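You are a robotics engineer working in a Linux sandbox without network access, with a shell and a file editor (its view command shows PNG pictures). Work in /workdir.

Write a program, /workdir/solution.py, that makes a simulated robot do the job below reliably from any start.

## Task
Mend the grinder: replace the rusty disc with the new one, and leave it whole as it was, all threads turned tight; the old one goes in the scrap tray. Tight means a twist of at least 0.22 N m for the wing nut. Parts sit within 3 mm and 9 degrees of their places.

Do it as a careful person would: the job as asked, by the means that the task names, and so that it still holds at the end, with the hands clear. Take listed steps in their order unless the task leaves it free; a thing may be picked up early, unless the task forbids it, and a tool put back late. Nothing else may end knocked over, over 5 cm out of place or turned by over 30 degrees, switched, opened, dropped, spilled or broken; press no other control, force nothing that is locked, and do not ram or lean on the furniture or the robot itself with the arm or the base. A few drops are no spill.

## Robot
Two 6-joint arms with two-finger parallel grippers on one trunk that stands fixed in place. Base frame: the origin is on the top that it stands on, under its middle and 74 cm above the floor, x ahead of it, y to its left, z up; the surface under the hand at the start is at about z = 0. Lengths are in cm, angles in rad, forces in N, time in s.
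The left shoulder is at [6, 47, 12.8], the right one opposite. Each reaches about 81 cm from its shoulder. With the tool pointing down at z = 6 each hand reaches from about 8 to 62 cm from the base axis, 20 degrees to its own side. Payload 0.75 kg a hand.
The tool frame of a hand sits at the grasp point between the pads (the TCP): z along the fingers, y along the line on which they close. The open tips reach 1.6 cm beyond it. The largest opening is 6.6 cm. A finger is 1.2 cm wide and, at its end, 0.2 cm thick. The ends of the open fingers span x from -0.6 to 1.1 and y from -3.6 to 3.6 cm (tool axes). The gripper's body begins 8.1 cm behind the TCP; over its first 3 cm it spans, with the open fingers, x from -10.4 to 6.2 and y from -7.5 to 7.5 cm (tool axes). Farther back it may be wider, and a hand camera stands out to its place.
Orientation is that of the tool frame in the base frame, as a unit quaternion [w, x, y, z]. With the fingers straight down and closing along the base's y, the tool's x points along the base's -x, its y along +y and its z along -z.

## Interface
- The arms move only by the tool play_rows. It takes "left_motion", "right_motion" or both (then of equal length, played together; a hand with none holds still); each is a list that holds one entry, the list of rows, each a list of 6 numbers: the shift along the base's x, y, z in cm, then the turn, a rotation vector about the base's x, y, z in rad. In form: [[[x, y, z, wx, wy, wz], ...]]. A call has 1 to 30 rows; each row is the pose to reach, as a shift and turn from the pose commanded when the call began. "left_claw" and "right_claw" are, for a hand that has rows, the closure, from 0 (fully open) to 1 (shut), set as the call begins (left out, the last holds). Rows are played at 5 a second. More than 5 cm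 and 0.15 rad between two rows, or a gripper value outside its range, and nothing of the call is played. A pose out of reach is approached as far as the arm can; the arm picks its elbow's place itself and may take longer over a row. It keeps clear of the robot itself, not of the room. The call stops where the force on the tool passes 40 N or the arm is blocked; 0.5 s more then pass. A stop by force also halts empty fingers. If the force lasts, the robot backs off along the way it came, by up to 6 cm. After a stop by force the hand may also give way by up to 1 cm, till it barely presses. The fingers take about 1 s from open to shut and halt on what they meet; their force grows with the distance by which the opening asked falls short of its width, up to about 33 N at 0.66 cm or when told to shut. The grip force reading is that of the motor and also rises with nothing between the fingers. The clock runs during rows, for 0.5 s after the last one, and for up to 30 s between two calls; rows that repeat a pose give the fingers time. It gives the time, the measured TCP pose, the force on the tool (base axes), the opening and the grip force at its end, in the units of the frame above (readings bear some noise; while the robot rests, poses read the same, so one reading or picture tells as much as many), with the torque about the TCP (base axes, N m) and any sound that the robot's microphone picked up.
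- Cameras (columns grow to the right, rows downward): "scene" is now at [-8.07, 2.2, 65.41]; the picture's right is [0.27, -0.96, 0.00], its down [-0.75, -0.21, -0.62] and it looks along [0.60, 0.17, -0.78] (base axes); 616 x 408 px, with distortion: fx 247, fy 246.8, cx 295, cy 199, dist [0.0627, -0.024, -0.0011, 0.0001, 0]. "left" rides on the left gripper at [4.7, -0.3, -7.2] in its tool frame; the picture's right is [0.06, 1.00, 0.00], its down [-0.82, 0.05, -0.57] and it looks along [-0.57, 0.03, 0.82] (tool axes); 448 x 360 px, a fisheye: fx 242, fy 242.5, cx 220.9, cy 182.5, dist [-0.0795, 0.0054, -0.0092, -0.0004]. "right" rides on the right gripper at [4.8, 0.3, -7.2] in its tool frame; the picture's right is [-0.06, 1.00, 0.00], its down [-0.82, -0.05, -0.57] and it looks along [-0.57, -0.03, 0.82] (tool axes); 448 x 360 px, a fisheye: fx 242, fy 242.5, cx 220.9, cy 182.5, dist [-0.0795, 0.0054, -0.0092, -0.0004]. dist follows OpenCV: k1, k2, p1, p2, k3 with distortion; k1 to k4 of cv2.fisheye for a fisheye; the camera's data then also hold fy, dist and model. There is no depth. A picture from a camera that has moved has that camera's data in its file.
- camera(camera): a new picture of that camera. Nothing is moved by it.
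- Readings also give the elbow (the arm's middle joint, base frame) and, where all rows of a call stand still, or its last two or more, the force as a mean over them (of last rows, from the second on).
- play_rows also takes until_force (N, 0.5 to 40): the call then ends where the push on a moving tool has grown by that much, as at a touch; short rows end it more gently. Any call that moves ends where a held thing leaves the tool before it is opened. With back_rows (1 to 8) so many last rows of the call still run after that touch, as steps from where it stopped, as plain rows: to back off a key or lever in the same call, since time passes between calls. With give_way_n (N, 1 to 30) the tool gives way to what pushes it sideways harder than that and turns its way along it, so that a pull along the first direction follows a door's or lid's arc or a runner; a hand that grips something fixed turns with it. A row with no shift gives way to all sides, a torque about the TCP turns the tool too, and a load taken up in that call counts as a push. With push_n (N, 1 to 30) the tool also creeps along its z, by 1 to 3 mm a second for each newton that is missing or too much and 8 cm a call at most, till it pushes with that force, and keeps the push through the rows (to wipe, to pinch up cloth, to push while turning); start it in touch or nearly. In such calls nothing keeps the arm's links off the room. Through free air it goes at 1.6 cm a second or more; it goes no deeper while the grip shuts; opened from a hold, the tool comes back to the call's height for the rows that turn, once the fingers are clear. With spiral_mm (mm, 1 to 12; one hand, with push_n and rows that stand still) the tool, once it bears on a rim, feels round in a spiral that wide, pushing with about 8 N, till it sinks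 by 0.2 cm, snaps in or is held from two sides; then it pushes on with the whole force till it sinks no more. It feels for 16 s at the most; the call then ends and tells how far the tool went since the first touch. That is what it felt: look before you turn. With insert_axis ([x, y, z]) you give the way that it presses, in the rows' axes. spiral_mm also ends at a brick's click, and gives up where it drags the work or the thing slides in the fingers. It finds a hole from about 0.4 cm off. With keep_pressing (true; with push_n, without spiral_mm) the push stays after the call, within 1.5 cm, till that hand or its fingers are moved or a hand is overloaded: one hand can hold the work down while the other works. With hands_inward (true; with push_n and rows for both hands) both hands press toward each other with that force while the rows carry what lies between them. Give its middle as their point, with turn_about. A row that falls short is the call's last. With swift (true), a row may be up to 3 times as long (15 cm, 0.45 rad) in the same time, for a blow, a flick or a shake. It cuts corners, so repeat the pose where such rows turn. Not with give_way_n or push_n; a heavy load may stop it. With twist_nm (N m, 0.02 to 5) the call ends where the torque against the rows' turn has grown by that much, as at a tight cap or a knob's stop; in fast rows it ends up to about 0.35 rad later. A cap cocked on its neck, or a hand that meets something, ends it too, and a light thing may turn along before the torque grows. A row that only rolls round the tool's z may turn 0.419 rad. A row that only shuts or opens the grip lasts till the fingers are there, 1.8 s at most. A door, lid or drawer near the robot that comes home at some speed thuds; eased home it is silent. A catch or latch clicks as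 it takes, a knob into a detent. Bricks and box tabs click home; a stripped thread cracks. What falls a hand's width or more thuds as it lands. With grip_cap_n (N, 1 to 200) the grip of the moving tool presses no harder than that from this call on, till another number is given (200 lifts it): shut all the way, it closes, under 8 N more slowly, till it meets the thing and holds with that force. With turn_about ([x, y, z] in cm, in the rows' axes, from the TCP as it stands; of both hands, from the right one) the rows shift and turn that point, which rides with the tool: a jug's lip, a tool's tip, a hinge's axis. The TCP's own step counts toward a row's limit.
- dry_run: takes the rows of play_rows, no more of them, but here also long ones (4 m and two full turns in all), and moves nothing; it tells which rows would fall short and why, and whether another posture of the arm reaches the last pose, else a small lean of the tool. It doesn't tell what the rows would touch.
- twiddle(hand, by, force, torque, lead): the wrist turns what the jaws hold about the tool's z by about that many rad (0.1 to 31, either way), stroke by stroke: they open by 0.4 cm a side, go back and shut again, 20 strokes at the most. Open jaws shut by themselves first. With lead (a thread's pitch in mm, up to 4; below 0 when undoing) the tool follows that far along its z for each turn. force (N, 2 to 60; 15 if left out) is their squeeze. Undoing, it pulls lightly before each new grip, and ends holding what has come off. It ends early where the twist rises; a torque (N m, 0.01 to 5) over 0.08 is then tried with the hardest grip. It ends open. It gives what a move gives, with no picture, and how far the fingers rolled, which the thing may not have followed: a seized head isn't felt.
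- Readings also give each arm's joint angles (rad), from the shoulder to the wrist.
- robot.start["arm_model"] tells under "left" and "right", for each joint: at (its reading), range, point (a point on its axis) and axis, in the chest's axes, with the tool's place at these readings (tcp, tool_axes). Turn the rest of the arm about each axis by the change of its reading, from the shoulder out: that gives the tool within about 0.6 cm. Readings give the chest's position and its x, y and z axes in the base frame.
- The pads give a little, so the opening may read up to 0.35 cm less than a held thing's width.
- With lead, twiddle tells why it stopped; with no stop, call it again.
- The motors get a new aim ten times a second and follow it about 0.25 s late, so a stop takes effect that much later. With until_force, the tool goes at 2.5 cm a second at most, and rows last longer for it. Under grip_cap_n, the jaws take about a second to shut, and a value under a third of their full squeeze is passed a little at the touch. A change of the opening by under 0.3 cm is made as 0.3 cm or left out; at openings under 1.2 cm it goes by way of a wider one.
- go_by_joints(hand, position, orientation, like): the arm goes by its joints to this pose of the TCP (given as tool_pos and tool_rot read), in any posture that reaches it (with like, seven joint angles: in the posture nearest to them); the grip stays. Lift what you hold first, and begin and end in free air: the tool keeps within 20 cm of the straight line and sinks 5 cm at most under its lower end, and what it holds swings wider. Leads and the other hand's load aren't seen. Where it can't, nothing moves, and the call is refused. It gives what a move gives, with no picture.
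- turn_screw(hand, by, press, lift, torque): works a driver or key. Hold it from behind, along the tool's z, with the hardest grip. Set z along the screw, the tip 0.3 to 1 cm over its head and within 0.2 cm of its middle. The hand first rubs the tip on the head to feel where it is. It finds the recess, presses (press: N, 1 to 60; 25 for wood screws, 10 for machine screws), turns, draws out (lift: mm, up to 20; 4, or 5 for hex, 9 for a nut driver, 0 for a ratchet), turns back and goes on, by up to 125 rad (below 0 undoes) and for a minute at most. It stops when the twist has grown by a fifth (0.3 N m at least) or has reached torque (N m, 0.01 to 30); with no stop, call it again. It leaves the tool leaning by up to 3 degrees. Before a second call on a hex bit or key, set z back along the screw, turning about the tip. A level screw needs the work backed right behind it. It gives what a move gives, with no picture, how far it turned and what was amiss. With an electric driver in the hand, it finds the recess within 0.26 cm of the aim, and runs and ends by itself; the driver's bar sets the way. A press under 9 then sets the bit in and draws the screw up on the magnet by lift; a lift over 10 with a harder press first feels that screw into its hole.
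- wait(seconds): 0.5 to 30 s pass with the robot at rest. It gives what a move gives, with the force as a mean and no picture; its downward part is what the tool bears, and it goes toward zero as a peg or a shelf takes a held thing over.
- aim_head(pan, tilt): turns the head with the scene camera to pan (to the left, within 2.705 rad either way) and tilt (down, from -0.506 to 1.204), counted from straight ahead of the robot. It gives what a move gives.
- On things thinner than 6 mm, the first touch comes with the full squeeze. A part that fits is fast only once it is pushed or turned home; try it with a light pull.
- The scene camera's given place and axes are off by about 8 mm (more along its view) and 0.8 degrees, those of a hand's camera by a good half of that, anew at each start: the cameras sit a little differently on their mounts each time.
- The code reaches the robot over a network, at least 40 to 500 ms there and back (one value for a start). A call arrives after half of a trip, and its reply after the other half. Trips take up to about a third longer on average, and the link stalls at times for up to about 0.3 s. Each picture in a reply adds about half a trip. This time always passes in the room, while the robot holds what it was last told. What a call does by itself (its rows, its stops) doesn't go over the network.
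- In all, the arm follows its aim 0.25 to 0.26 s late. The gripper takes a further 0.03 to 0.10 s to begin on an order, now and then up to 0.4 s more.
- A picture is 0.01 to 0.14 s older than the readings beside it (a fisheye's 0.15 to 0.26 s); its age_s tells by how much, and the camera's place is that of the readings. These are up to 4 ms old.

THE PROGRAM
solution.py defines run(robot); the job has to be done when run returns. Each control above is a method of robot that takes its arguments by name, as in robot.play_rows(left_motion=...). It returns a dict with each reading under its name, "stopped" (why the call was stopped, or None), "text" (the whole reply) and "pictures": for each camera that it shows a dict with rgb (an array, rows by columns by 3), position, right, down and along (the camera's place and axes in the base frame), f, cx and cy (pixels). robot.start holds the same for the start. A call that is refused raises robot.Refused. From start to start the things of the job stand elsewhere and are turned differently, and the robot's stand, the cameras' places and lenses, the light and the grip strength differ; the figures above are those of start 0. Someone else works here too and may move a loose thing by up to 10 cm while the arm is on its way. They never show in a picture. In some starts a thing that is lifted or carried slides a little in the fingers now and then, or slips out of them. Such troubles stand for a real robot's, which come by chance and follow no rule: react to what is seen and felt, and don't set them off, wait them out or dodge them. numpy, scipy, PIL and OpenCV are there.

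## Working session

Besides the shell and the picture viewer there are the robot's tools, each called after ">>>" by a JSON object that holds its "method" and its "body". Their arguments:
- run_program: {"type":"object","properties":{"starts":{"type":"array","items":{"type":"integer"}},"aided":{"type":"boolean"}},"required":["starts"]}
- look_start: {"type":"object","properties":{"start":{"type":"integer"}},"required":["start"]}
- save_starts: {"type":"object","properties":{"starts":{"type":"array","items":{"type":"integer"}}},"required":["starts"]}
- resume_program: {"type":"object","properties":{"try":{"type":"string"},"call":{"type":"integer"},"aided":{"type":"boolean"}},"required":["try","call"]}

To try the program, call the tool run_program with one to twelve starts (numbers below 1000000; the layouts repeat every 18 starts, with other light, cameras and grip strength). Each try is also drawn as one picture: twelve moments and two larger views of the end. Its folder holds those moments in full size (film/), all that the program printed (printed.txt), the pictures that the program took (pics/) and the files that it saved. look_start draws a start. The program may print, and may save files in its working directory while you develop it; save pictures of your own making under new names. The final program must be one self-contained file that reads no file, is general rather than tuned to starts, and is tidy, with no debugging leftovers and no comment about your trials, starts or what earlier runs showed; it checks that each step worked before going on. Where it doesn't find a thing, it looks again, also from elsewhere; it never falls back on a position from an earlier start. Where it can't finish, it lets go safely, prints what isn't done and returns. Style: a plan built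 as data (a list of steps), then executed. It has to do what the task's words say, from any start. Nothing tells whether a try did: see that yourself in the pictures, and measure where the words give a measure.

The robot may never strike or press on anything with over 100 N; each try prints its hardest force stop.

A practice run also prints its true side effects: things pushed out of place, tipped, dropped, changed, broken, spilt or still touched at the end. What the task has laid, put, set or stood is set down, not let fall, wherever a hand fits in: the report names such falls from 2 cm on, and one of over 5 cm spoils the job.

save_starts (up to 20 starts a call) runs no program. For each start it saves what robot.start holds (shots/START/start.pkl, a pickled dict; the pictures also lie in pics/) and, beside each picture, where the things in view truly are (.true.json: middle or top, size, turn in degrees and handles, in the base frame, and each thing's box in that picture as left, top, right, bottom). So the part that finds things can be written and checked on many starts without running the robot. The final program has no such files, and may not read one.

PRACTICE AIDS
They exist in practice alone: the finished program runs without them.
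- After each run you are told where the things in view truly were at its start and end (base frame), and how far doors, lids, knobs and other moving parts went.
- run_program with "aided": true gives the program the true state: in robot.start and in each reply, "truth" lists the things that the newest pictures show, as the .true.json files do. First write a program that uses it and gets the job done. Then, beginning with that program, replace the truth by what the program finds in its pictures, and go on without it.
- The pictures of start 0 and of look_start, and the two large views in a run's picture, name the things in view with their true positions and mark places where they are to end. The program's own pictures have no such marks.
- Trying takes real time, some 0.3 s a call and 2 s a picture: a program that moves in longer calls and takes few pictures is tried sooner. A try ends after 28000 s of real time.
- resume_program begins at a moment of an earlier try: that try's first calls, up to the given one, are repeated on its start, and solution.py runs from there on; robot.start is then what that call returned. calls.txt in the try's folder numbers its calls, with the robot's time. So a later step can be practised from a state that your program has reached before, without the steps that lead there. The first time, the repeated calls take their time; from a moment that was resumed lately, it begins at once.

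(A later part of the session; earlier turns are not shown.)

```bash
cd /workdir && cat src/e_job.py
```

```text
# ---------------------------------------------------------------- the things of the job

CRUISE = 23         # height of the TCP at which hand and load clear the grinder
HOVER = 6           # height over a grasp from which the hand looks at it
PITCH, THREAD = 0.1, 0.6
TIGHT = 0.33        # N m, well over the 0.22 that are asked for
WRIST = 2.85        # how far the wrist is wound either way
NUDGES = (0, 0, 0), (0, 0, -0.2), (0.25, 0, 0), (-0.25, 0, 0), (0, 0.25, 0), (0, -0.25, 0)
HAND = np.array([(x, y, z) for x in np.linspace(-10.4, 6.2, 9) for y in np.linspace(-7.5, 7.5, 9) for z in (-8.1, -11, -14)]
                + [(x * (0.6 + 1.8 * t), y * (2.6 + 3 * t), TIP - 7 * t)
                   for x in (1, -1) for y in (1, -1) for t in np.linspace(0, 1, 5)])


class Thing:
    """Something to be found. A turn by period leaves it the same; patch is its colour, height and area."""

    def __init__(self, name, shape, period, patch, spacing, tilt=0.02):
        self.name, self.shape, self.period, self.patch, self.spacing = name, shape, period, patch, spacing
        self.lie = spread(0.6, 0.6, 0.4, tilt, tilt, 0.15)
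        self.place = None


class Part(Thing):
    """A part of the grinder, which meets its shaft or stud at the height entry over its seat.

    The jaws close on its width, their tips so high over its foot and its axis so far ahead in the tool."""

    def __init__(self, name, side, looks, seat, entry, width, tips, ahead, seated=True):
        super().__init__(name, *looks)
        self.side, self.seat, self.entry, self.width, self.seated = side, seat, entry, width, seated
        self.grasp = inv(spin(PI / 2) @ pose((ahead, 0, tips + TIP)) @ DOWN)
        self.threaded = self.shape is NUT
        self.opening = 5.0 if self.threaded else width + 1.8
        self.rise = 0.0
        self.arm = self.seen = None

    def hold(self):
        """Its pose in the tool that holds it."""
        return self.arm.camera_mount() @ self.seen


def all_parts():
    nut = NUT, PI, (STEEL, 1, 1.5), 0.005
    return [Part("new disc", "right", (DISC, PI / 2, (STEEL, 1.3, 55), 0.008, 0.12), up(12.2), 2.9, 2.7, 1.05, 0.3, False),
            Part("rusty disc", "left", (DISC, PI / 2, (RUST, 0.7, 55), 0.008, 0.12), up(12.2), 2.9, 2.7, 1.05, 0.3),
            Part("brass collar", "right", (COLLAR, 0, (BRASS, 1, 4.5), 0.006), up(14.2), 0.9, 2.6, 0.35, 0.3),
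            Part("red yoke", "left", (YOKE, PI, (RED, 1, 30), 0.008), up(15.3), 1.9, 2.15, 0.3, 0.3),
            Part("left nut", "left", nut, pose((0, STUD_Y, 16.3)), 0.9, 1.25, 0.35, 0.05),
            Part("right nut", "right", nut, pose((0, -STUD_Y, 16.3)), 0.9, 1.25, 0.35, 0.05)]


def hand(p, yaw):
    return pose(p) @ spin(yaw) @ DOWN


def tool_for(place, hold, yaw, period=0):
    """The tool's pose that has a part at a place, turned about it by whole periods to head nearest to yaw."""
    turn = wrap(yaw - heading(place @ inv(hold)))
    return place @ spin(round(turn / period) * period if period else turn) @ inv(hold)


def levelled(T, z=None):
    return pose((T[0, 3], T[1, 3], T[2, 3] if z is None else z)) @ spin(heading(T))


def apart(A, B):
    return norm(A[:2, 3] - B[:2, 3])


class Job:
    """The steps of the plan. Each starts from whatever state it finds, so it can be tried again."""

    def __init__(self, robot):
        self.link, self.belief = Link(robot), Belief()
        self.arms = {side: Arm(self.link, self.belief, side) for side in ("left", "right")}
        self.parts = {part.name: part for part in all_parts()}
        self.tray = Thing("scrap tray", TRAY, PI / 2, (GREEN, 1.2, 225), 0.01)
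        self.out = set(self.arms)

    def grinder(self):
        return self.belief.place("grinder")

    def grinder_shape(self, without=None):
        return Shape.joined([(FRAME, pose())] + [(part.shape, up(part.rise) @ part.seat)
                                                 for part in self.parts.values() if part.seated and part is not without])

    def obstacles(self):
        return Shape.joined([(self.grinder_shape(), self.grinder()), (ROBOT, pose())])

    def seat(self, part, height=0.0):
        return self.grinder() @ up(part.rise + height) @ part.seat

    def side_on(self, arm):
        """The heading at which the hand's camera looks along the yoke from the arm's own side."""
        return heading(self.grinder()) - arm.sign * PI / 2

    # ------------------------------------------------------------ getting about

    def travel(self, arm, goal, within=None):
        """Goes straight where that is clear, else up, across and down."""
        now = arm.tool()
        if apart(now, goal) > 1.5:
            obstacles, top = self.obstacles(), max(now[2, 3], goal[2, 3], HOVER + 1)
            start, end = (up(top - T[2, 3]) @ T for T in (now, goal))
            if top < CRUISE and any(obstacles.clearance(apply(shifted(start, t * gap(start, end)), HAND)) < 3
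                                    for t in np.linspace(0.15, 0.85, 8)):
                top = CRUISE
            top = min(top, CRUISE)
            if now[2, 3] < top - 1:
                arm.move(up(top - now[2, 3]) @ now)
            if goal[2, 3] < top - 1:
                arm.move(up(top - goal[2, 3]) @ goal)
        arm.move(goal, within)

    def park(self, side):
        if side in self.out:
            self.travel(self.arms[side], hand((22, 28 * self.arms[side].sign, 26), 0))
            self.out.discard(side)

    def use(self, side):
        """The arm of that side, with the other one out of its way."""
        self.park("left" if side == "right" else "right")
        self.out.add(side)
        return self.arms[side]

    def withdraw(self):
        for side in self.arms:
            self.park(side)

    # ------------------------------------------------------------ looking

    def scene(self):
        return View(self.link.call("camera", camera="scene")["pictures"]["scene"])

    def grinder_in(self, view, guesses, cov):
        shape = self.grinder_shape()
        fits = [search(view, shape, inv(view.T) @ T, cov, 0.008) for T in guesses]
        return max(fits, key=Fit.merit, default=Fit(pose(), cov))

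    def find_grinder(self):
        """Finds it by its red yoke with the scene camera, which looks about if need be."""
        for pan, tilt in ((0, 1.0), (0.5, 0.9), (-0.5, 0.9), (0, 0.7)):
            self.link.call("aim_head", pan=pan, tilt=tilt)
            view = self.scene()
            guesses = [T @ spin(turn) for T in patches(view, RED, 16, 30) for turn in (0, PI)]
            fit = self.grinder_in(view, guesses, spread(1, 1, 0.8, 0.015, 0.015, 0.06))
            if fit.is_good():
                self.belief.expect("grinder", levelled(view.T @ fit.T, 0), spread(1.3, 1.3, 0.1, 0.002, 0.002, 0.03))
                return
        raise Trouble("the grinder is nowhere to be seen")

    def calibrate(self, side):
        """Learns how the arm and its camera truly stand from three views of the grinder."""
        arm, good = self.use(side), 0
        arm.grip(FULL_OPENING)
        for x, y, z, yaw in ((-3.8, 3, 25, 0), (-0.8, 7, 24, -1.4), (-1.8, 6, 22.5, 0.6)):
            arm.move(self.grinder() @ hand((x, y * arm.sign, z), yaw * arm.sign))
            view = arm.look()
            good += arm.check_mount(view) & arm.sight(view, "grinder", self.grinder_shape(), 0.012)
        if good < 2:
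            raise Trouble(f"the {side} hand's camera does not make out the grinder")

    def check_grinder(self, arm, view, without=None):
        if not arm.sight(view, "grinder", self.grinder_shape(without), 0.012):
            self.belief.unsettle(1.0)
            if not arm.sight(view, "grinder", self.grinder_shape(without), 0.012):
                raise Trouble("the grinder is not where it was")

    def overview(self):
        """A picture of the table from the scene camera, put right by the grinder in it."""
        view = self.scene()
        fit = self.grinder_in(view, [self.grinder()], spread(1.2, 1.2, 1, 0.012, 0.012, 0.015))
        if fit.is_good():
            view.T = pose(self.grinder()[:3, 3] - (view.T @ fit.T)[:3, 3]) @ view.T
        view.hiding.append((self.obstacles(), inv(view.T)))
        return view

    def check_hold(self, part):
        """A picture from the hand that holds the part, which tells how it now lies in the jaws."""
        view = part.arm.look()
        fit = search(view, part.shape, part.seen, spread(0.12, 0.12, 0.12, 0.03, 0.03, 0.08), part.spacing)
        if not fit.is_good():
            fit = search(view, part.shape, part.seen, spread(0.4, 0.4, 0.4, 0.15, 0.15, 0.25), part.spacing, 8000)
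        if not fit.is_good():
            raise Trouble(f"the {part.name} is not to be seen in the hand")
        part.seen = fit.T
        view.hiding.append((part.shape, fit.T))
        return view

    def look(self, arm):
        held = [part for part in self.parts.values() if part.arm is arm]
        return self.check_hold(held[0]) if held else arm.look()

    def best_fit(self, view, thing, place, cov):
        """The thing's pose in a picture near a place, however it is turned there."""
        turns = np.arange(0, thing.period or 0.1, 0.3)
        return max((search(view, thing.shape, inv(view.T) @ place @ spin(turn), cov, thing.spacing, 1500, 2)
                    for turn in turns), key=Fit.merit)

    def leads(self, thing):
        """Places where a loose thing may be: where it was, then patches of its colour in ever wider views."""
        last = thing.place

        def nearest(view):
            others = [p.place for p in self.parts.values() if p is not thing and p.place is not None and p.shape is NUT]
            found = [T for T in patches(view, *thing.patch) if all(apart(T, other) > 2 for other in others)]
            return sorted(found, key=lambda T: apart(T, self.grinder() if last is None else last))[:3]
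        if last is not None:
            yield last
        yield from nearest(self.overview())
        for x, y in ((20, 22), (36, 22), (20, -22), (36, -22), (42, 0)):
            arm = self.use("left" if y > 0 else "right")
            self.travel(arm, hand((x, y, CRUISE), 0))
            view = self.look(arm)
            view.hiding.append((self.obstacles(), inv(view.T)))
            yield from nearest(view)

    def find(self, thing, arm=None):
        """Brings a hand over a loose thing and makes that the belief's thing; gives the arm."""
        for place in self.leads(thing):
            seeker = arm or self.arms["left" if place[1, 3] > self.grinder()[1, 3] else "right"]
            goal = self.clear_pose(seeker, [hand(place[:3, 3] + [0, 0, 2 + HOVER + extra], yaw)
                                            for extra in (0, 5, 13) for yaw in (0, 1, -1)])
            if goal is None:
                continue
            self.travel(self.use(seeker.side), goal)
            view = self.look(seeker)
            for guess in [place] + [T for T in patches(view, *thing.patch) if apart(T, place) < 12][:3]:
                fit = self.best_fit(view, thing, guess, thing.lie)
                if fit.is_good():
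                    self.belief.expect("thing", levelled(view.T @ fit.T, guess[2, 3]), thing.lie)
                    if seeker.sight(view, "thing", thing.shape, thing.spacing):
                        thing.place = self.belief.place("thing")
                        return seeker
        raise Trouble(f"the {thing.name} is nowhere to be seen")

    def clear_pose(self, arm, poses, margin=0.5):
        """The first of the tool poses that the arm reaches with the hand clear of grinder and robot."""
        obstacles = self.obstacles()
        return next((T for T in poses if obstacles.clearance(apply(T, HAND)) > margin and arm.posture(T) is not None), None)

    # ------------------------------------------------------------ taking

    def fetch(self, part):
        """Has the part in a hand, from its seat or from wherever it lies; gives the arm."""
        if part.arm is None:
            if not part.seated:
                self.pick_up(part)
            elif part.threaded:
                self.unscrew(part)
            else:
                arm = self.reach_for(part, self.side_on(self.arms[part.side]))
                self.take(arm, part, self.seat(part), part.entry + 0.8)
        return part.arm

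    def reach_for(self, part, yaw):
        """Brings the open jaws round a part on the grinder."""
        arm = self.use(part.side)

        def goal(height):
            return tool_for(self.seat(part, height), part.grasp, yaw, part.period)
        arm.grip(part.opening)
        self.belief.unsettle(0.15)
        self.travel(arm, goal(3))
        view = arm.look()
        self.check_grinder(arm, view)
        if part.threaded:
            fit = self.best_fit(view, part, self.seat(part), spread(0.05, 0.05, 0.15, 0.01, 0.01, 0.15))
            if not fit.is_good():
                raise Trouble(f"the {part.name} is not on its stud")
            part.seat = part.seat @ spin(heading(inv(self.seat(part)) @ view.T @ fit.T))
        arm.move(goal(1.2), 0.15, 1)
        self.check_grinder(arm, arm.look())
        arm.move(goal(0), 0.12, 0.5)
        return arm

    def pinch(self, arm, part):
        if abs(arm.grip(0, 30) - part.width) > 0.45:
            raise Trouble(f"the jaws did not close on the {part.name}")

    def take(self, arm, part, place, height):
        """Shuts the jaws on a part at a place and lifts it straight up."""
        self.pinch(arm, part)
        hold = inv(arm.tool()) @ place
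        hold[1, 3] = 0
        part.arm, part.seen, part.seated, part.rise = arm, inv(arm.camera_mount()) @ hold, False, 0.0
        if arm.glide(up(height) @ arm.tool(), 0.4, free=False, until_force=18)["stopped"]:
            raise Trouble(f"the {part.name} did not come up")
        part.place = None

    def pick_up(self, part):
        arm = self.find(part)
        turns = np.arange(-PI, PI, part.period or PI / 4)
        grasps = sorted((tool_for(part.place, part.grasp, yaw, part.period) for yaw in turns), key=lambda T: abs(heading(T)))
        grasp = self.clear_pose(arm, grasps)
        grasp = self.clear_pose(arm, grasps, -2) if grasp is None else grasp
        if grasp is None:
            raise Trouble(f"the hand cannot get at the {part.name}")

        def goal(height):
            return tool_for(self.belief.place("thing") @ up(height), part.grasp, heading(grasp), part.period)
        arm.grip(part.opening)
        self.travel(arm, goal(3))
        for height, within in ((1.2, 0.15), (0, 0.1)):
            if not arm.sight(arm.look(), "thing", part.shape, part.spacing):
                raise Trouble(f"the {part.name} is no longer where it was")
            arm.move(goal(height), within, 0.6)
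        self.take(arm, part, self.belief.place("thing"), 3)

    def regrip(self, arm, part, back):
        """Opens the jaws round a nut, winds the wrist half a turn back, and follows the nut along its thread."""
        arm.grip(part.opening)
        arm.roll(back, 0.4)
        goal = tool_for(self.seat(part), part.grasp, heading(arm.tool()))
        if arm.off(goal) > 0.25:
            arm.move(goal, 0.15, 0.5)

    def unscrew(self, part):
        arm = self.reach_for(part, heading(self.grinder()) - PI / 2)
        while arm.wound() + PI > WRIST:
            arm.roll(-PI, 0.4)
        for _ in range(24):
            self.pinch(arm, part)
            if arm.roll(PI, twist_nm=0.45)["stopped"]:
                raise Trouble(f"the {part.name} does not turn")
            part.rise = min(part.rise + PITCH / 2, THREAD)
            if part.rise > THREAD - 0.01 and arm.comes_free():
                return self.take(arm, part, arm.tool() @ part.grasp @ spin(-0.35), 2)
            self.regrip(arm, part, -PI)
        raise Trouble(f"the {part.name} does not come off")

    # ------------------------------------------------------------ putting down

    def free_spot(self, arm, part):
        """The bare spot nearest to the grinder where the hand can set the part down and take it up again."""
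        room = room_on_table(self.overview())
        for other in self.parts.values():
            if other.place is not None:
                room = np.minimum(room, np.linalg.norm(GRID - other.place[:2, 3], axis=2) - 2)
        if part.shape is YOKE:
            room = cv2.erode(room, np.ones((round(13 / CELL), 1), np.uint8))
        points, room = GRID[::4, ::4].reshape(-1, 2), room[::4, ::4].ravel()
        away, obstacles = points - self.grinder()[:2, 3], self.obstacles()
        cost = np.linalg.norm(away, axis=1) - 4 * np.minimum(room, 5)
        for k in np.argsort(cost):
            if room[k] > 2.5 and away[k, 1] * arm.sign > 0 and points[k, 0] > 8 and away[k, 0] < 14:
                poses = [hand((*points[k], 2), yaw) for yaw in (0, 0.5, -0.5)]
                if all(obstacles.clearance(apply(T, HAND)) > 1 and arm.posture(T) is not None for T in poses):
                    return pose((*points[k], 0))
        raise Trouble(f"there is no room to lay the {part.name} down")

    def let_go(self, part):
        """Takes the weight off the hand, opens the jaws and draws up; gives a picture from there."""
        arm, part.place = part.arm, part.arm.tool() @ part.hold()
        arm.bear(0)
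        arm.grip(part.opening)
        part.arm = None
        arm.move(up(3.5) @ arm.tool(), speed=1)
        return arm.look()

    def set_down(self, part, spot):
        arm = part.arm
        self.travel(arm, tool_for(up(1.5) @ spot, part.hold(), 0), 0.6)
        self.check_hold(part)
        touched = arm.glide(tool_for(up(-0.9) @ spot, part.hold(), 0), 0.25, free=False, until_force=5)["stopped"]
        if not touched or abs((arm.tool() @ part.hold())[2, 3] - spot[2, 3]) > 0.7:
            raise Trouble(f"the {part.name} did not meet the level it was to rest on")
        view = self.let_go(part)
        fit = search(view, part.shape, inv(view.T) @ part.place, part.lie, part.spacing)
        if not fit.is_good():
            raise Trouble(f"the {part.name} does not lie as it was put")
        part.place = levelled(view.T @ fit.T, part.place[2, 3])

    def lay_aside(self, name):
        part = self.parts[name]
        self.set_down(part, self.free_spot(self.fetch(part), part))

    def scrap(self, name):
        part = self.parts[name]
        self.find(self.tray, self.fetch(part))
        self.set_down(part, levelled(self.tray.place, 0.4))

    # ------------------------------------------------------------ putting back

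    def bring_over(self, part, yaw, period, rest):
        """Lines the part up over its shaft or stud and eases it on; tells whether it came down to the height rest."""
        arm = part.arm

        def goal(height):
            return tool_for(self.seat(part, height), part.hold(), yaw, period)

        def sinks_to(height, nudge):
            arm.glide(pose(nudge) @ goal(height), 0.2, free=False)
            return (inv(self.seat(part)) @ arm.tool() @ part.hold())[2, 3] < max(height + 0.5, rest + 0.25)
        self.belief.unsettle(0.15)
        self.travel(arm, goal(part.entry + 2.5))
        for height, within in ((1.0, 0.2), (0.4, 0.06)):
            self.check_grinder(arm, self.check_hold(part))
            arm.move(goal(part.entry + height), within, 0.5, (1, 1, 0.2, 2.5, 2.5, STUD_Y if part.shape is YOKE else 1))
        return all(any(sinks_to(height, nudge) for nudge in NUDGES)
                   for height in (*np.arange(part.entry - 0.9, rest - 0.2, -1), rest - 0.5))

    def check_seat(self, arm, part, view):
        self.check_grinder(arm, view, part)
        view.hiding.append((self.grinder_shape(part), inv(view.T) @ self.grinder() @ up(-0.15)))
        seat = inv(view.T) @ self.seat(part)
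        fit = search(view, part.shape, seat, spread(0.2, 0.2, 0.4, 0.05, 0.05, 0.08), part.spacing)
        miss = step_between(seat, fit.T)
        return fit.is_good() and norm(miss[:2]) < 0.25 and abs(miss[2]) < 0.3 and norm(miss[3:5]) < 0.08

    def fit(self, name):
        part = self.parts[name]
        arm = self.fetch(part)
        if not self.bring_over(part, self.side_on(arm), part.period, 0):
            raise Trouble(f"the {part.name} does not go down on to its seat")
        part.seated = self.check_seat(arm, part, self.let_go(part))
        if not part.seated:
            raise Trouble(f"the {part.name} does not sit right")
        part.place = None

    def start_thread(self, part):
        arm = self.fetch(part)
        wound = arm.sign * arm.posture(tool_for(self.seat(part, 2), part.hold(), 0))[5]
        self.bring_over(part, WRIST - wound, 0, THREAD)
        arm.bear(0.25)
        arm.roll(-WRIST - arm.wound(), twist_nm=0.2)
        if arm.comes_free():
            raise Trouble(f"the {part.name} did not take the thread")
        part.arm, part.seated, part.rise = None, True, THREAD - PITCH

    def screw_on(self, name):
        part = self.parts[name]
        if part.seated:
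            arm = self.reach_for(part, heading(self.grinder()) + PI / 2)
        else:
            self.start_thread(part)
            arm = self.arms[part.side]
            self.regrip(arm, part, PI)
        for _ in range(24):
            self.pinch(arm, part)
            idle = arm.reading("ft_torque")[2]
            if arm.roll(-WRIST - arm.wound(), twist_nm=0.15)["stopped"]:
                while arm.reading("ft_torque")[2] - idle < TIGHT and arm.wound() > -WRIST:
                    arm.roll(-0.1)
                if arm.reading("ft_torque")[2] - idle >= TIGHT:
                    break
            part.rise = max(part.rise - PITCH / 2, 0)
            self.regrip(arm, part, PI)
        else:
            raise Trouble(f"the {part.name} does not come tight")
        part.rise = 0.0
        arm.roll(0.15)
        arm.grip(part.opening)
        arm.move(up(3.5) @ arm.tool(), speed=1)
        view = arm.look()
        fit = self.best_fit(view, part, self.seat(part), spread(0.1, 0.1, 0.3, 0.03, 0.03, 0.15))
        part.seat = part.seat @ spin(heading(inv(self.seat(part)) @ view.T @ fit.T))
        if not self.check_seat(arm, part, view):
            raise Trouble(f"the {part.name} is tight but not down on the yoke")

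    # ------------------------------------------------------------ after a mishap

    def recover(self):
        """Notes what has left the hand, frees the jaws of what is not to be held, and draws the hand up."""
        for side in sorted(self.out):
            arm = self.arms[side]
            for part in self.parts.values():
                if part.arm is arm and arm.grip(0, 30) < 0.2:
                    part.arm, part.place = None, levelled(arm.tool(), 0)
            if not any(part.arm is arm for part in self.parts.values()):
                arm.bear(0)
                arm.grip(5)
            if arm.tool()[2, 3] < CRUISE - 1:
                arm.move(up(min(4, CRUISE - arm.tool()[2, 3])) @ arm.tool(), speed=0.6)


PLAN = [("withdraw",), ("find_grinder",), ("calibrate", "left"), ("calibrate", "right"),
        ("lay_aside", "right nut"), ("lay_aside", "left nut"), ("lay_aside", "red yoke"), ("lay_aside", "brass collar"),
        ("scrap", "rusty disc"),
        ("fit", "new disc"), ("fit", "brass collar"), ("fit", "red yoke"),
        ("screw_on", "left nut"), ("screw_on", "right nut"),
        ("withdraw",)]
ATTEMPTS = 5


def carry_out(job, step):
    action, *arguments = step
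    for attempt in range(ATTEMPTS):
        try:
            if attempt:
                job.recover()
            getattr(job, action)(*arguments)
            return True
        except Trouble as trouble:
            print(f"{' '.join(step)}: {trouble}")
    return False


def run(robot):
    job = Job(robot)
    for done, step in enumerate(PLAN):
        if not carry_out(job, step):
            print("Not done:", "; ".join(" ".join(rest) for rest in PLAN[done:]))
            return
    print("The grinder is mended.")
```

```bash
cd /workdir && cat src/b_shapes.py src/b2_parts.py src/c_vision.py src/c2_table.py
```

```text
# ---------------------------------------------------------------- shapes of the parts

def ring(radius, z, sides=24, y=0.0, phase=0.0):
    a = np.arange(sides) * 2 * PI / sides + phase
    return np.c_[radius * np.cos(a), y + radius * np.sin(a), np.full(sides, float(z))]


def rod(radius, z0, z1, sides=24, y=0.0, top=None, phase=0.0):
    return ring(radius, z0, sides, y, phase), ring(top or radius, z1, sides, y, phase)


def level_rod(radius, x0, x1, z, top=None):
    return tuple(p[:, [2, 0, 1]] for p in rod(radius, x0, x1, 32, z, top))


def block(x0, x1, y0, y1, z0, z1):
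    return tuple(np.array([[x0, y0, z], [x1, y0, z], [x1, y1, z], [x0, y1, z]], float) for z in (z0, z1))


class Shape:
    """A body made of convex prisms, with lines marked on its faces; covers only hide things."""

    def __init__(self, solids=(), marks=(), covers=()):
        self.solids, self.marks, self.covers = list(solids), list(marks), list(covers)
        self.hulls, ends, faces = [], [], []
        for k, (a, b) in enumerate(self.solids + self.covers):
            a1, b1 = np.roll(a, -1, 0), np.roll(b, -1, 0)
            corners = np.vstack([a, b])
            middle = corners.mean(0)
            sides = unit(np.cross(b1 - a, b - a1))
            sides *= np.sign(np.sum(sides * (a - middle), 1))[:, None]
            cap = unit(np.cross(a, a1).sum(0))
            cap *= np.sign(cap @ (a.mean(0) - middle))
            normals = np.vstack([sides, cap, -cap])
            reach = np.linalg.norm(corners - middle, axis=1).max()
            self.hulls.append((normals, (corners @ normals.T).max(0), middle, reach))
            if k < len(self.solids):
                caps = np.tile(cap, (len(a), 1))
                ends += [np.stack(e, 1) for e in ((a, a1), (b, b1), (a1, b1))]
                faces += [np.stack([sides, f], 1) for f in (caps, -caps, np.roll(sides, -1, 0))]
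        creases = [np.sum(f[:, 0] * f[:, 1], 1) < 0.75 for f in faces]
        for line, normal in self.marks:
            count = len(line) if len(line) > 2 else 1
            ends.append(np.stack([line, np.roll(line, -1, 0)], 1)[:count])
            faces.append(np.tile(np.asarray(normal, float), (count, 2, 1)))
            creases.append(np.ones(count, bool))
        if ends:
            self.ends, self.faces, self.creases = map(np.concatenate, (ends, faces, creases))

    @staticmethod
    def joined(members, hiding=()):
        def at(prisms, T):
            return [(apply(T, a), apply(T, b)) for a, b in prisms]
        return Shape([p for s, T in members for p in at(s.solids, T)],
                     [(apply(T, line), T[:3, :3] @ n) for s, T in members for line, n in s.marks],
                     [p for s, T in members for p in at(s.covers, T)]
                     + [p for s, T in hiding for p in at(s.solids + s.covers, T)])

    def hides(self, eye, points, margin=-0.02):
        hidden = np.zeros(len(points), bool)
        sight = eye - points
        for normals, offsets, middle, reach in self.hulls:
            t = np.clip(np.sum((middle - points) * sight, 1) / np.sum(sight * sight, 1), 0, 1)
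            near = np.linalg.norm(points + sight * t[:, None] - middle, axis=1) < reach + 2 * abs(margin)
            k = np.flatnonzero(near & ~hidden)
            if len(k):
                rate = sight[k] @ normals.T
                rate[np.abs(rate) < 1e-9] = 1e-9
                t = (offsets + margin - points[k] @ normals.T) / rate
                enter, leave = np.where(rate < 0, t, 0).max(1), np.where(rate > 0, t, 1).min(1)
                hidden[k[np.maximum(enter, 0) < np.minimum(leave, 1)]] = True
        return hidden

    def clearance(self, points):
        """About how far the nearest of the points stays outside."""
        return min((points @ normals.T - offsets).max(1).min() for normals, offsets, _, _ in self.hulls)

    def outline(self, eye, spacing):
        """Evenly spaced points and tangents on the edges that show from eye."""
        sight = eye - self.ends.mean(1)
        facing = np.einsum("eij,ej->ei", self.faces, sight) > 0
        shown = (facing[:, 0] != facing[:, 1]) | (facing[:, 0] & self.creases)
        start, run, sight = self.ends[shown, 0], np.diff(self.ends[shown], axis=1)[:, 0], sight[shown]
        length = np.linalg.norm(np.cross(run, sight), axis=1) / np.sum(sight * sight, 1) / spacing
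        total = np.cumsum(length)
        at = np.arange(0.5, length.sum())
        k = np.searchsorted(total, at)
        points = start[k] + run[k] * (1 - (total[k] - at) / length[k])[:, None]
        clear = ~self.hides(eye, points)
        return points[clear], unit(run[k])[clear]


def fingers(opening):
    """The two fingers in the tool frame; their free edges are the marks."""
    marks, covers = [], []
    for side in (1, -1):
        def at(*points):
            return np.array([[x, side * (opening / 2 + y), z] for x, y, z in points])
        for line in (((0.62, 0, TIP), (0.03, 0, TIP)),
                     ((0.857, 0.271, 1.4), (1.543, 1.747, -2.0)),
                     ((-0.240, 0.023, 1.4), (-1.549, 0.388, -2.2))):
            marks.append((at(*line), (0, 0, -1)))
        tip = at((0.78, 0.03, TIP), (0.78, 0.15, TIP), (-0.13, 0.15, TIP), (-0.13, 0.03, TIP))
        root = at((2.15, 0.7, -5.4), (2.15, 3.15, -5.4), (-2.65, 3.15, -5.4), (-2.65, 0.78, -5.4))
        covers.append((tip, root))
        covers.append(tuple(at((2.3, 1.0, z), (2.3, 6, z), (0, 6, z), (0, 1.0, z)) for z in (-3.3, -6)))
    return Shape(marks=marks), Shape(covers=covers)
TIP = 1.6                       # the fingertips lie this far beyond the TCP
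STUD_Y, STUD_TOP = 6.2, 17.2    # in the grinder's frame: z up its shaft, y along the yoke, x to the hopper
SHAFT_TOP = 15.1
UPWARD = (0, 0, 1)


def square(half, z):
    return ring(half * math.sqrt(2), z, 4, phase=PI / 4)


def post(y):
    return [rod(0.75, 11.62, 15.3, 16, y), rod(0.3, 15.3, 16.95, 12, y), rod(0.3, 16.95, STUD_TOP, 12, y, 0.19)]


def rib(angle):
    return tuple(apply(spin(angle), face) for face in block(1.3, 3.82, -0.11, 0.11, 0.52, 0.8))


def wing(side):
    profile = np.array([(0.6, 0.1), (1.25, 0.41), (1.78, 1.26), (1.63, 1.9), (1.33, 2.02), (0.9, 1.8), (0.6, 0.87)])
    return tuple(np.c_[np.full(len(profile), x), profile * [side, 1]] for x in (-0.18, 0.18))


FRAME = Shape([block(-6.96, 6.91, -7.96, 7.96, 0, 3.07), rod(2.36, 3.07, 11.36), rod(4.17, 11.36, 12.2, 32),
               block(-0.87, 0.87, -7.05, 7.05, 10.75, 11.62), *post(STUD_Y), *post(-STUD_Y),
               (square(0.51, 12.2), square(0.51, 14.85)), (square(0.51, 14.85), square(0.35, SHAFT_TOP)),
               level_rod(1.18, -8.68, 0, 6.95), block(-9.33, -8.68, -2.3, 2.3, 3.85, 9.64),
               block(-15.4, -14.47, -1.68, 1.68, 7.24, 7.79),
               level_rod(1.27, 2.1, 7.4, 7.59, 4.06), level_rod(4.06, 7.4, 9.75, 7.59, 4.17)])
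DISC = Shape([rod(4.18, 0, 0.52, 32), rod(1.34, 0.52, 2.02), *(rib(k * PI / 4) for k in (1, 3, 5, 7))],
             [(square(0.523, 2.02), UPWARD)])
COLLAR = Shape([rod(1.36, 0, 0.98)], [(ring(0.738, 0.98), UPWARD)])
YOKE = Shape([block(-1.085, 1.085, -7.4, 7.4, 0, 1.0), rod(0.985, 1.0, 1.77), rod(1.045, 2.09, 2.94)],
             [(ring(0.36, 1.0, 12, y), UPWARD) for y in (STUD_Y, -STUD_Y)])
NUT = Shape([rod(0.7, 0, 0.92, 16), wing(1), wing(-1)], [(ring(0.32, 0.92, 12), UPWARD)])
TRAY = Shape(marks=[(np.vstack([apply(spin(k * PI / 2), ring(1.5, 2.2, 12)[:4] + [6, 6, 0]) for k in range(4)]), UPWARD)])
ROBOT = Shape([rod(6, 0, 12, 12), rod(3.5, 12, 45, 12),
               *(tuple(face + [6, 0, 0] for face in rod(11, 0, 22, 12, y)) for y in (47, -47))])


# ---------------------------------------------------------------- fitting shapes to pictures

EDGE = 0.035                    # brightness step that counts as half an edge


class View:
    """A picture with its lens; T is where the camera is taken to be."""

    def __init__(self, picture):
        self.rgb = np.asarray(picture["rgb"])
        self.T = pose(picture["position"], orthonormal([picture[k] for k in ("right", "down", "along")]))
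        self.focal = np.array([picture["f"], picture.get("fy", picture["f"])])
        self.centre = np.array([picture["cx"], picture["cy"]])
        self.dist = np.array(picture["dist"], float)
        self.fisheye = picture["model"] == "fisheye"
        height, width = self.rgb.shape[:2]
        self.size = np.array([width, height])
        self.pixels = np.stack(np.meshgrid(np.arange(width), np.arange(height)), -1)
        self.valid = np.zeros((height, width), bool)
        self.valid[2:-2, 2:-2] = True
        if self.fisheye:
            self.valid &= np.linalg.norm((self.pixels - self.centre) / self.focal, axis=2) < 0.93
        image = self.rgb.astype(np.float32)
        self.image = cv2.GaussianBlur(image * float(0.6 / np.percentile(image[self.valid], 85)), (0, 0), 0.6)
        self.hiding = []
        self._edge_maps = None

    def project(self, X):
        k = self.dist
        if self.fisheye:
            r = np.hypot(X[..., 0], X[..., 1]) + 1e-12
            t = np.arctan2(r, X[..., 2])
            s = np.minimum(t * t, 1.7)
            m = X[..., :2] * (t * (1 + s * (k[0] + s * (k[1] + s * (k[2] + s * k[3])))) / r)[..., None]
        else:
            x, y = X[..., 0] / X[..., 2], X[..., 1] / X[..., 2]
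            r2 = x * x + y * y
            s = np.minimum(r2, 2.5)
            g = 1 + s * (k[0] + s * (k[1] + s * k[4]))
            m = np.stack([x * g + 2 * k[2] * x * y + k[3] * (r2 + 2 * x * x),
                          y * g + 2 * k[3] * x * y + k[2] * (r2 + 2 * y * y)], -1)
        return m * self.focal + self.centre

    def index(self, uv):
        i = np.clip(np.round(uv), 0, self.size - 1).astype(int)
        return i[..., 1], i[..., 0]

    def shows(self, X):
        """Which points (camera frame) lie in the picture, unhidden."""
        shown = self.valid[self.index(self.project(X))] & (X[:, 2] > 0.3 * np.linalg.norm(X, axis=1))
        for shape, T in self.hiding:
            back = inv(T)
            shown[shown] = ~shape.hides(back[:3, 3], apply(back, X[shown]), 0.1)
        return shown

    def outline(self, shape, T, spacing):
        """Points of the shape's visible edges, their pixels and their normals in the picture."""
        points, tangents = shape.outline(inv(T)[:3, 3], spacing)
        X = apply(T, points)
        uv = self.project(X)
        along = unit(self.project(X + 0.01 * tangents @ T[:3, :3].T) - uv)
        shown = self.shows(X)
        return points[shown], uv[shown], (along[:, ::-1] * [1, -1])[shown]

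    def edges_across(self, uv, normals, reach):
        """Offsets and strengths of the four clearest edges along each normal."""
        offsets = np.arange(-reach - 1, reach + 1.01, 0.5)
        profile = 0
        for side in (-1.2, 0, 1.2):
            at = uv + side * normals[:, ::-1] * [1, -1]
            grid = (at[:, None] + normals[:, None] * offsets[:, None]).astype(np.float32)
            profile = profile + cv2.remap(self.image, grid, None, cv2.INTER_CUBIC,
                                          borderMode=cv2.BORDER_REPLICATE) / 3
        slope = np.linalg.norm(profile[:, 2:] - profile[:, :-2], axis=2)
        a, b, c = slope[:, :-2], slope[:, 1:-1], slope[:, 2:]
        peaks = np.where((b >= a) & (b > c), b, 0)
        where = offsets[2:-2] + 0.25 * (a - c) / np.minimum(a - 2 * b + c, -1e-6)
        best = np.argsort(-peaks, 1)[:, :4]
        power = np.take_along_axis(peaks, best, 1) ** 2
        return np.where(power > 0, np.take_along_axis(where, best, 1), 0), power / (power + EDGE ** 2)

    def edge_maps(self):
        """Edge strength for each of twelve directions, coarsely and finely blurred."""
        if self._edge_maps is None:
            gx, gy = (cv2.Sobel(self.image, cv2.CV_32F, *d) / 8 for d in ((1, 0), (0, 1)))
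            xx, xy, yy = (gx * gx).sum(2), (gx * gy).sum(2), (gy * gy).sum(2)
            power = xx + yy + 1e-9
            maps = []
            for a in np.arange(12) * PI / 12:
                c, s = math.cos(a), math.sin(a)
                share = (c * c * xx + 2 * c * s * xy + s * s * yy) / power
                maps.append((share ** 4 * power / (power + EDGE ** 2) * self.valid).astype(np.float32))
            self._edge_maps = [np.stack([cv2.GaussianBlur(cv2.dilate(m, disk(grow)), (0, 0), blur) for m in maps])
                               for grow, blur in ((5, 2.5), (3, 1.2))]
        return self._edge_maps


def disk(size):
    return cv2.getStructuringElement(cv2.MORPH_ELLIPSE, (size, size))


class Fit:
    """A pose in the camera frame, its covariance, and the share of the outline found in the picture."""

    def __init__(self, T, cov, score=0.0, count=0, strain=0.0):
        self.T, self.cov, self.score, self.count, self.strain = T, cov, score, count, strain

    def is_good(self):
        return self.score > 0.4 and self.count > 40

    def merit(self):
        return self.score * self.count / (self.count + 15) - 0.003 * self.strain


def edge_rates(view, T, points, normals):
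    X = apply(T, points)
    uv = view.project(X)
    g = np.stack([np.sum((view.project(X + 0.01 * T[:3, k]) - uv) * normals, 1) * 100 for k in range(3)], 1)
    return np.c_[g, np.cross(points, g)]


def refine(view, shape, T, guess, cov, spacing=0.01, reaches=(5, 3, 2)):
    """Draws the shape's outline from T onto the nearest edges, held to the guess by cov."""
    stiffness = np.linalg.inv(cov)
    for reach in reaches:
        points, uv, normals = view.outline(shape, T, spacing)
        if len(points) < 12:
            return Fit(T, cov)
        offsets, strength = view.edges_across(uv, normals, reach)
        J, pull, step = edge_rates(view, T, points, normals), step_between(guess, T), np.zeros(6)
        for width in np.geomspace(max(reach / 2, 0.7), max(reach / 6, 0.5), 6):
            w = strength * np.exp(-0.5 * ((offsets - (J @ step)[:, None]) / width) ** 2)
            total = w.sum(1) + 1e-9
            weight = total / (total + 0.25) / (1 + width * width)
            H = J.T @ (J * weight[:, None]) + stiffness
            step = np.linalg.solve(H, J.T @ (weight * (w * offsets).sum(1) / total) - stiffness @ pull)
        T = moved(T, step)
    found = (strength * np.exp(-0.5 * ((offsets - (J @ step)[:, None]) / 0.7) ** 2)).max(1)
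    pull = step_between(guess, T)
    return Fit(T, np.linalg.inv(H), found.mean(), len(points), pull @ stiffness @ pull)


def search(view, shape, guess, cov, spacing=0.01, tries=2500, finalists=4):
    """The best pose of the shape within cov of the guess, by a random search and refinement."""
    points, _, normals = view.outline(shape, guess, spacing)
    if len(points) < 12:
        return Fit(guess, cov)
    rng = np.random.default_rng(0)
    pick = rng.permutation(len(points))[:200]
    points, normals = points[pick], normals[pick]
    bins = np.round(np.arctan2(normals[:, 1], normals[:, 0]) / PI * 12).astype(int) % 12
    root = np.linalg.cholesky(cov)
    J = edge_rates(view, guess, points, normals) @ root
    metric = J.T @ J / len(points)

    def scores(Z, maps):
        steps = Z @ root.T
        X = apply(guess, points @ rot(steps[:, 3:]).transpose(0, 2, 1) + steps[:, None, :3])
        return maps[(bins, *view.index(view.project(X)))].mean(1) - 0.002 * np.sum(Z * Z, 1)

    coarse, fine = view.edge_maps()
    Z = rng.normal(size=(tries, 6))
    Z = np.vstack([np.zeros(6), Z[np.argsort(-scores(Z, coarse))[:31]]])
    for maps, pixels in ((coarse, 5), (coarse, 3), (coarse, 2.5), (fine, 2), (fine, 1.5), (fine, 1)):
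        jitter = np.linalg.cholesky(np.linalg.inv(6 * metric / pixels ** 2 + 4 * np.eye(6)))
        brood = Z[:, None] + rng.normal(size=(len(Z), 20, 6)) @ jitter.T
        brood[:, 0] = Z
        score = scores(brood.reshape(-1, 6), maps).reshape(len(Z), -1)
        Z = brood[np.arange(len(Z)), score.argmax(1)]
    chosen = []
    for z in Z[np.argsort(-score.max(1))]:
        if len(chosen) < finalists and all((z - y) @ metric @ (z - y) > 1 for y in chosen):
            chosen.append(z)
    return max((refine(view, shape, moved(guess, root @ z), guess, cov, spacing) for z in chosen), key=Fit.merit)


# ---------------------------------------------------------------- colours on the table

CELL = 0.25
GRID = np.stack(np.meshgrid(np.arange(-4, 60, CELL), np.arange(-46, 46, CELL), indexing="ij"), -1)

# Lower and upper bounds of log(red / green), log(blue / green) and log(brightness), less those of the table.
STEEL = (-0.55, 0.17, -0.75), (-0.1, 0.8, 2)
BRASS = (-0.4, -3, -1.2), (0.35, -0.2, 2)
RED = (0.27, 0.0, -1.5), (3, 0.5, 0.3)
RUST = (0.09, -0.1, -1.4), (0.45, 0.35, -0.2)
GREEN = (-3, -0.3, -2), (-0.5, 0.35, 1)


def overhead(view, height):
    """The picture's colours on a level plane, cell by cell, against the table's; NaN where it is hidden."""
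    level = np.log(cv2.GaussianBlur(view.rgb.astype(np.float32), (0, 0), 0.6) + 4)
    tints = np.stack([level[..., 0] - level[..., 1], level[..., 2] - level[..., 1], level.mean(2)], -1)
    wooden = view.valid & (tints[..., 0] > 0.1) & (tints[..., 1] < -0.12) & (tints[..., 2] > 3.8)
    tints -= np.median(tints[wooden if wooden.any() else view.valid], 0)
    X = apply(inv(view.T) @ up(height), np.pad(GRID, ((0, 0), (0, 0), (0, 1))))
    cells = cv2.remap(tints, view.project(X).astype(np.float32), None, cv2.INTER_LINEAR)
    cells[~view.shows(X.reshape(-1, 3)).reshape(X.shape[:2])] = np.nan
    return cells


def patches(view, colour, height, area):
    """Poses on the table under the patches of a colour that cover about so many square cm, y along each."""
    cells = overhead(view, height)
    mask = np.all((cells > colour[0]) & (cells < colour[1]), -1)
    count, labels = cv2.connectedComponents(cv2.dilate(mask.astype(np.uint8), disk(11)))
    found = []
    for k in range(1, count):
        points = GRID[mask & (labels == k)]
        if 0.3 < len(points) * CELL ** 2 / area < 3:
            x, y = np.linalg.eigh(np.cov(points.T))[1][:, 1]
            found.append(pose((*points.mean(0), 0)) @ spin(math.atan2(-x, y)))
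    return found


def room_on_table(view):
    """For each cell, the distance to the nearest one that is not seen to be bare table."""
    cells = overhead(view, 0)
    seen = np.isfinite(cells[..., 0])
    red, blue, light = np.moveaxis(np.nan_to_num(cells), 2, 0)

    def near(values, reach):
        return cv2.GaussianBlur(values, (0, 0), reach / CELL)
    bare = seen & (np.abs(near(red, 0.6)) < 0.09) & (np.abs(near(blue, 0.6)) < 0.11) & (near(light, 0.6) > -0.8)
    bare &= near(red - 0.2 * light, 1.3) > -0.07
    return cv2.distanceTransform(np.pad(bare, 1).astype(np.uint8), cv2.DIST_L2, 5)[1:-1, 1:-1] * CELL
```

```bash
cd /workdir && cat src/dev.py && cat tools/lg.sh tools/ar.sh tools/rel.py tools/fr.py tools/replay.py tools/m4.py && nproc && free -g
```

```text
# ================= development only =================
import pickle, time as _time, os
np.set_printoptions(precision=2, suppress=True, linewidth=220)
_LOG = open('log.txt', 'w'); _EV = []; _STATE = {'n': 0, 'pic': 0, 'truth': None}
import builtins
def log(*a): builtins.print(*a, file=_LOG, flush=True)
def f2(v): return '[' + ' '.join('%.2f' % x for x in np.ravel(v)) + ']'
def fpose(T): return f2(T[:3, 3]) + ' lean %.1f hd %.0f' % (np.degrees(lean(T)) if T[2, 2] > 0 else 180 - np.degrees(lean(T)), np.degrees(heading(T)))
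def truth(name):
    t = _STATE['truth'] or []
    t = t['things'] if isinstance(t, dict) else t
    return [(x['centre'], x['yaw'], x['tilt']) for x in t if x['name'] == name]
_call = Link.call
def _logged(self, name, **a):
    r = _call(self, name, **a); _STATE['n'] += 1
    if 'truth' in r: _STATE['truth'] = r['truth']
    if name == 'camera':
        _STATE['pic'] = _STATE['n']; _EV.append(dict(kind='pic', n=_STATE['n'], pic=r['pictures'][a['camera']], cam=a['camera'], truth=r.get('truth'), last={k: v for k, v in self.last.items() if k not in ('pictures', 'text', 'truth', 'arm_model')}))
        log('#%d camera %s' % (_STATE['n'], a['camera']))
    else:
        side = 'left' if 'left_motion' in a or a.get('hand') == 'left' else 'right'
        opts = {k: (round(v, 2) if isinstance(v, float) else v) for k, v in a.items() if 'motion' not in k}
        rows = a.get(side + '_motion', [[[0] * 6]])[0]
        extra = {k: v for k, v in r.items() if not k.startswith(('left_', 'right_', 'chest', 'head', 'stopped', 'stops')) and 'allow' not in k and k not in ('truth', 'text', 'pictures', 'time_s')}
        arm = _STATE.get(side)
        log('#%d t%.0f %s %s n%d %s %s ->' % (_STATE['n'], r.get('time_s', 0), name[:4], side[0], len(rows), f2(rows[-1]), opts or ''), fpose(arm.tool()) if arm else '',
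            'F', f2(r.get(side + '_mean force', r[side + '_contact_force'])), 'Tz', r[side + '_ft_torque'][2], 'op', r[side + '_opening'], 'gf', r[side + '_finger_force'], r['stopped'] or '', extra or '')
    return r
Link.call = _logged
_ainit = Arm.__init__
def _arm_init(self, link, belief, side):
    _ainit(self, link, belief, side); _STATE[side] = self
Arm.__init__ = _arm_init
_search = search
def _name(shape): return next((k for k, v in globals().items() if v is shape), 'fingers' if not shape.solids else 'joined')
def search(view, shape, guess, cov, *a, **k):
    f = _search(view, shape, guess, cov, *a, **k); _note(view, shape, guess, cov, f); return f
def _note(view, shape, guess, cov, f, tag='fit'):
    log('   ' + tag + ' %s score %.2f n %d strain %.1f step %s sd %s' % (_name(shape), f.score, f.count, f.strain, f2(step_between(guess, f.T) * [1, 1, 1, 57, 57, 57]), f2(np.sqrt(np.diag(f.cov)) * [1, 1, 1, 57, 57, 57])), fpose(view.T @ f.T) if shape.solids or shape is TRAY else '')
    _EV.append(dict(kind='fit', n=_STATE['pic'], name=_name(shape), T=f.T, guess=guess, cov=cov, score=f.score, camT=view.T, shape=(shape.solids, shape.marks, shape.covers), hiding=[((s.solids, s.marks, s.covers), T) for s, T in view.hiding]))
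_upd = Belief.update
def _update(self, model, fit):
    ok = _upd(self, model, fit)
    if not ok: log('   UPDATE REJECTED')
    return ok
Belief.update = _update
def checkpoint(job, k):
    robot, job.link.robot = job.link.robot, None
    last = job.link.last; job.link.last = {a: v for a, v in last.items() if a != 'pictures'}
    pickle.dump((k, _dump(job)), open('cp_%03d.pkl' % _STATE['n'], 'wb')); job.link.robot, job.link.last = robot, last
    log('=== checkpoint after step', k, 'call', _STATE['n'])
import io, types
class _P(pickle.Pickler):
    def persistent_id(self, o):
        if isinstance(o, (type, types.FunctionType, Shape)):
            if isinstance(o, Shape):
                n = _name(o)
                return n if n in globals() else None
            if globals().get(o.__name__) is o and o.__module__ == __name__: return o.__name__
class _U(pickle.Unpickler):
    def persistent_load(self, n): return globals()[n]
def _dump(o):
    f = io.BytesIO(); _P(f).dump(o); return f.getvalue()
def restore(robot, path):
    k, data = pickle.load(open(path, 'rb')); job = _U(io.BytesIO(data)).load(); job.link.robot = robot
    _STATE['n'] = int(path[-7:-4])
    for a in job.arms.values(): _STATE[a.side] = a
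    return job, k
import builtins
def print(*a): builtins.print(*a); log('!!!', *a)
def _wrap(name):
    f = getattr(Job, name)
    def g(self, *a, **k):
        log('> %s %s' % (name, ' '.join(x.name if isinstance(x, Thing) else x if isinstance(x, str) else '' for x in a)))
        r = f(self, *a, **k)
        if name in ('bring_over', 'check_seat', 'free_spot', 'let_go', 'take', 'start_thread', 'regrip', 'screw_on'):
            part = next((x for x in a if isinstance(x, Part)), None) or self.parts[a[0]]
            log('< %s' % name, fpose(r) if isinstance(r, np.ndarray) else r if not isinstance(r, View) else '', truth('wing nut' if part.threaded else part.name), truth('masa grinder'))
        return r
    setattr(Job, name, g)
for _n in 'travel reach_for take pick_up find regrip unscrew free_spot let_go set_down bring_over check_seat start_thread screw_on recover'.split(): _wrap(_n)
_bf = Job.best_fit
def _best_fit(self, view, thing, place, cov):
    global search
    keep, search = search, _search
    try: f = _bf(self, view, thing, place, cov)
    finally: search = keep
    _note(view, thing.shape, inv(view.T) @ place, cov, f, 'best'); return f
Job.best_fit = _best_fit
def run(robot):
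    _STATE['truth'] = robot.start.get('truth'); t = _time.process_time()
    for k, p in robot.start.get('pictures', {}).items(): _EV.append(dict(kind='pic', n=0, pic=p, cam=k))
    try:
        job, done = restore(robot, RESUME) if RESUME else (Job(robot), -1)
        for k, step in enumerate(PLAN):
            if k > done:
                log('>>>', *step)
                if not carry_out(job, step):
                    print('FAILED', *step); break
                checkpoint(job, k)
                if k == STOP: break
        else: print('done', job.link.last['time_s'])
    finally:
        log('cpu', _time.process_time() - t)
        if 'left' in _STATE:
            b = _STATE['left'].belief; log('belief', f2(b.x[:20] * np.r_[[57] * 6, 1e4, 1e4, 1, 1, 1, 57, 57, 57, 1, 1, 1, 57, 57, 57]), f2(b.x[20:40] * np.r_[[57] * 6, 1e4, 1e4, 1, 1, 1, 57, 57, 57, 1, 1, 1, 57, 57, 57]), fpose(b.place('grinder')))
        pickle.dump(_EV, open('events.pkl', 'wb'))
#!/bin/bash
# lg.sh run [from] [to]
f=$(ls -d /workdir/runs/$1*/ | head -1)log.txt
sed -n "${2:-1},${3:-\$}p" $f | sed -E "s/'grip_cap_n': /cap/; s/'(right|left)_claw'/claw/; s/play ([lr]) n([0-9]+) \[[^]]*\]/\1 n\2/; s/ \{'stopped in row.*//; s/; the commanded pose.*//; s/ sd \[[^]]*\]//; s/ +/ /g" | cut -c1-${W:-220}
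#!/bin/bash
# ar.sh run pattern before after [nth]
f=$(ls -d /workdir/runs/$1*/ | head -1)log.txt
n=$(grep -n -- "$2" $f | sed -n "${5:-1}p" | cut -d: -f1); a=$((n-$3)); [ $a -lt 1 ] && a=1
/workdir/tools/lg.sh $1 $a $((n+$4))
import sys,pickle,glob,numpy as np
sys.path.insert(0,'/workdir/tools')
from core import *
np.set_printoptions(precision=2,suppress=True,linewidth=200)
for run in sys.argv[1:]:
  for d in sorted(glob.glob(f'/workdir/runs/{run}*/')):
    ev=pickle.load(open(d+'events.pkl','rb')); print(d)
    pics={e['n']:e for e in ev if e['kind']=='pic'}
    fits=[e for e in ev if e['kind']=='fit']
    for a,b in zip(fits,fits[1:]):
        if a['n']==b['n'] and b['name']=='joined' and a['name'] in('DISC','COLLAR','YOKE','NUT') and np.linalg.norm(a['T'][:3,3])<13:
            rel=inv(b['T'])@a['T']; relg=inv(b['guess'])@a['T']
            t=pics[a['n']]['truth']; t=t['things'] if isinstance(t,dict) else t
            W=a['camT']@a['T']
            nm={'DISC':'new disc','COLLAR':'brass collar','YOKE':'red yoke','NUT':'wing nut'}[a['name']]
            c=[x for x in t if x['name']==nm]
            g=[x for x in t if x['name']=='masa grinder']; nd=[x for x in t if x['name']=='new disc']
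            if not c or not g: continue
            c=min(c,key=lambda x:np.linalg.norm(np.array(x['centre'])-W[:3,3]))
            h={'DISC':1,'COLLAR':.5,'YOKE':1.5,'NUT':1}[a['name']]
            G=pose(g[0]['centre'][:2]+[0])@spin(np.radians(g[0]['yaw']+90))@pose((2.8,0,0))
            tr=apply(inv(G),c['centre'])
            print(a['n'],pics[a['n']]['cam'][0],a['name'],'fit',apply(rel,[0,0,h]),'guess',apply(relg,[0,0,h]),'true',tr,'err',apply(rel,[0,0,h])-tr,'lean %.1f true %s'%(np.degrees(lean(rel)),c['tilt']), 'G', np.degrees(rotvec((b['camT']@b['T'])[:3,:3])), g[0]['yaw'])
import pickle,numpy as np,glob
np.set_printoptions(precision=1,suppress=True,linewidth=220,floatmode='fixed')
for d in sorted(glob.glob('/workdir/runs/025*/')):
    D=pickle.load(open(d+'fric.pkl','rb')); print(d)
    for i in range(0,len(D),7):
        e=np.array([(x[3]-x[4])*1000 for x in D[i:i+7]]); sg=np.array([1,1,-1,1,1,1])
        print(D[i][0][0],'%-14s'%str(D[i][1]),'droop',(e[0]+e[1])/2,'width',(e[0]-e[1])/2*sg,'fast',((e[2]-e[3])/2*sg)[:4],'slow-',((e[4]-e[0])*sg)[:4],'creep',((e[5]-e[4])*sg)[:4],'Jz',D[i][7][2,1:4])
"""offline helpers: load a checkpoint and feed recorded pictures"""
import sys,pickle,io,glob,numpy as np
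sys.path.insert(0,'/workdir/tools')
import core
from core import *
np.set_printoptions(precision=3,suppress=True,linewidth=200)
class U(pickle.Unpickler):
    def persistent_load(self,n): return getattr(core,n)
def load(run,cp):
    d=f'/workdir/runs/{run}/'
    k,data=pickle.load(open(d+'cp_%03d.pkl'%cp,'rb')); job=U(io.BytesIO(data)).load()
    ev=pickle.load(open(d+'events.pkl','rb'))
    pics={e['n']:e for e in ev if e['kind']=='pic'}; fits={}
    for e in ev:
        if e['kind']=='fit': fits.setdefault(e['n'],[]).append(e)
    def at(n):
        def call(name,**a):
            job.link.last=dict(pics[n]['last']); return dict(job.link.last,pictures={a['camera']:pics[n]['pic']})
        job.link.call=call; job.link.last=dict(pics[n]['last'])
    return job,pics,fits,at
from core import *
import pickle,time
class R:
    start=pickle.load(open('/workdir/shots/0/start.pkl','rb'))
j=Job(R); j.belief.expect('grinder',pose((22.8,1,0)),np.eye(6))
j.scene=lambda: View(R.start['pictures']['scene'])
for s in range(18):
    R.start=pickle.load(open(f'/workdir/shots/{s}/start.pkl','rb')); t=time.time(); out=[]
    for p in j.parts.values(): p.place=None
    for n in ('right nut','left nut','red yoke','brass collar'):
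        p=j.parts[n]; p.place=j.free_spot(j.arms[p.side],p); out.append(p.place[:2,3].astype(int).tolist())
    v=j.overview(); print(s,out,[T[:2,3].round(1).tolist() for T in patches(v,*j.parts['new disc'].patch)], round(time.time()-t,1))
2
               total        used        free      shared  buff/cache   available
Mem:               3           0           3           0           0           3
Swap:              0           0           0
```

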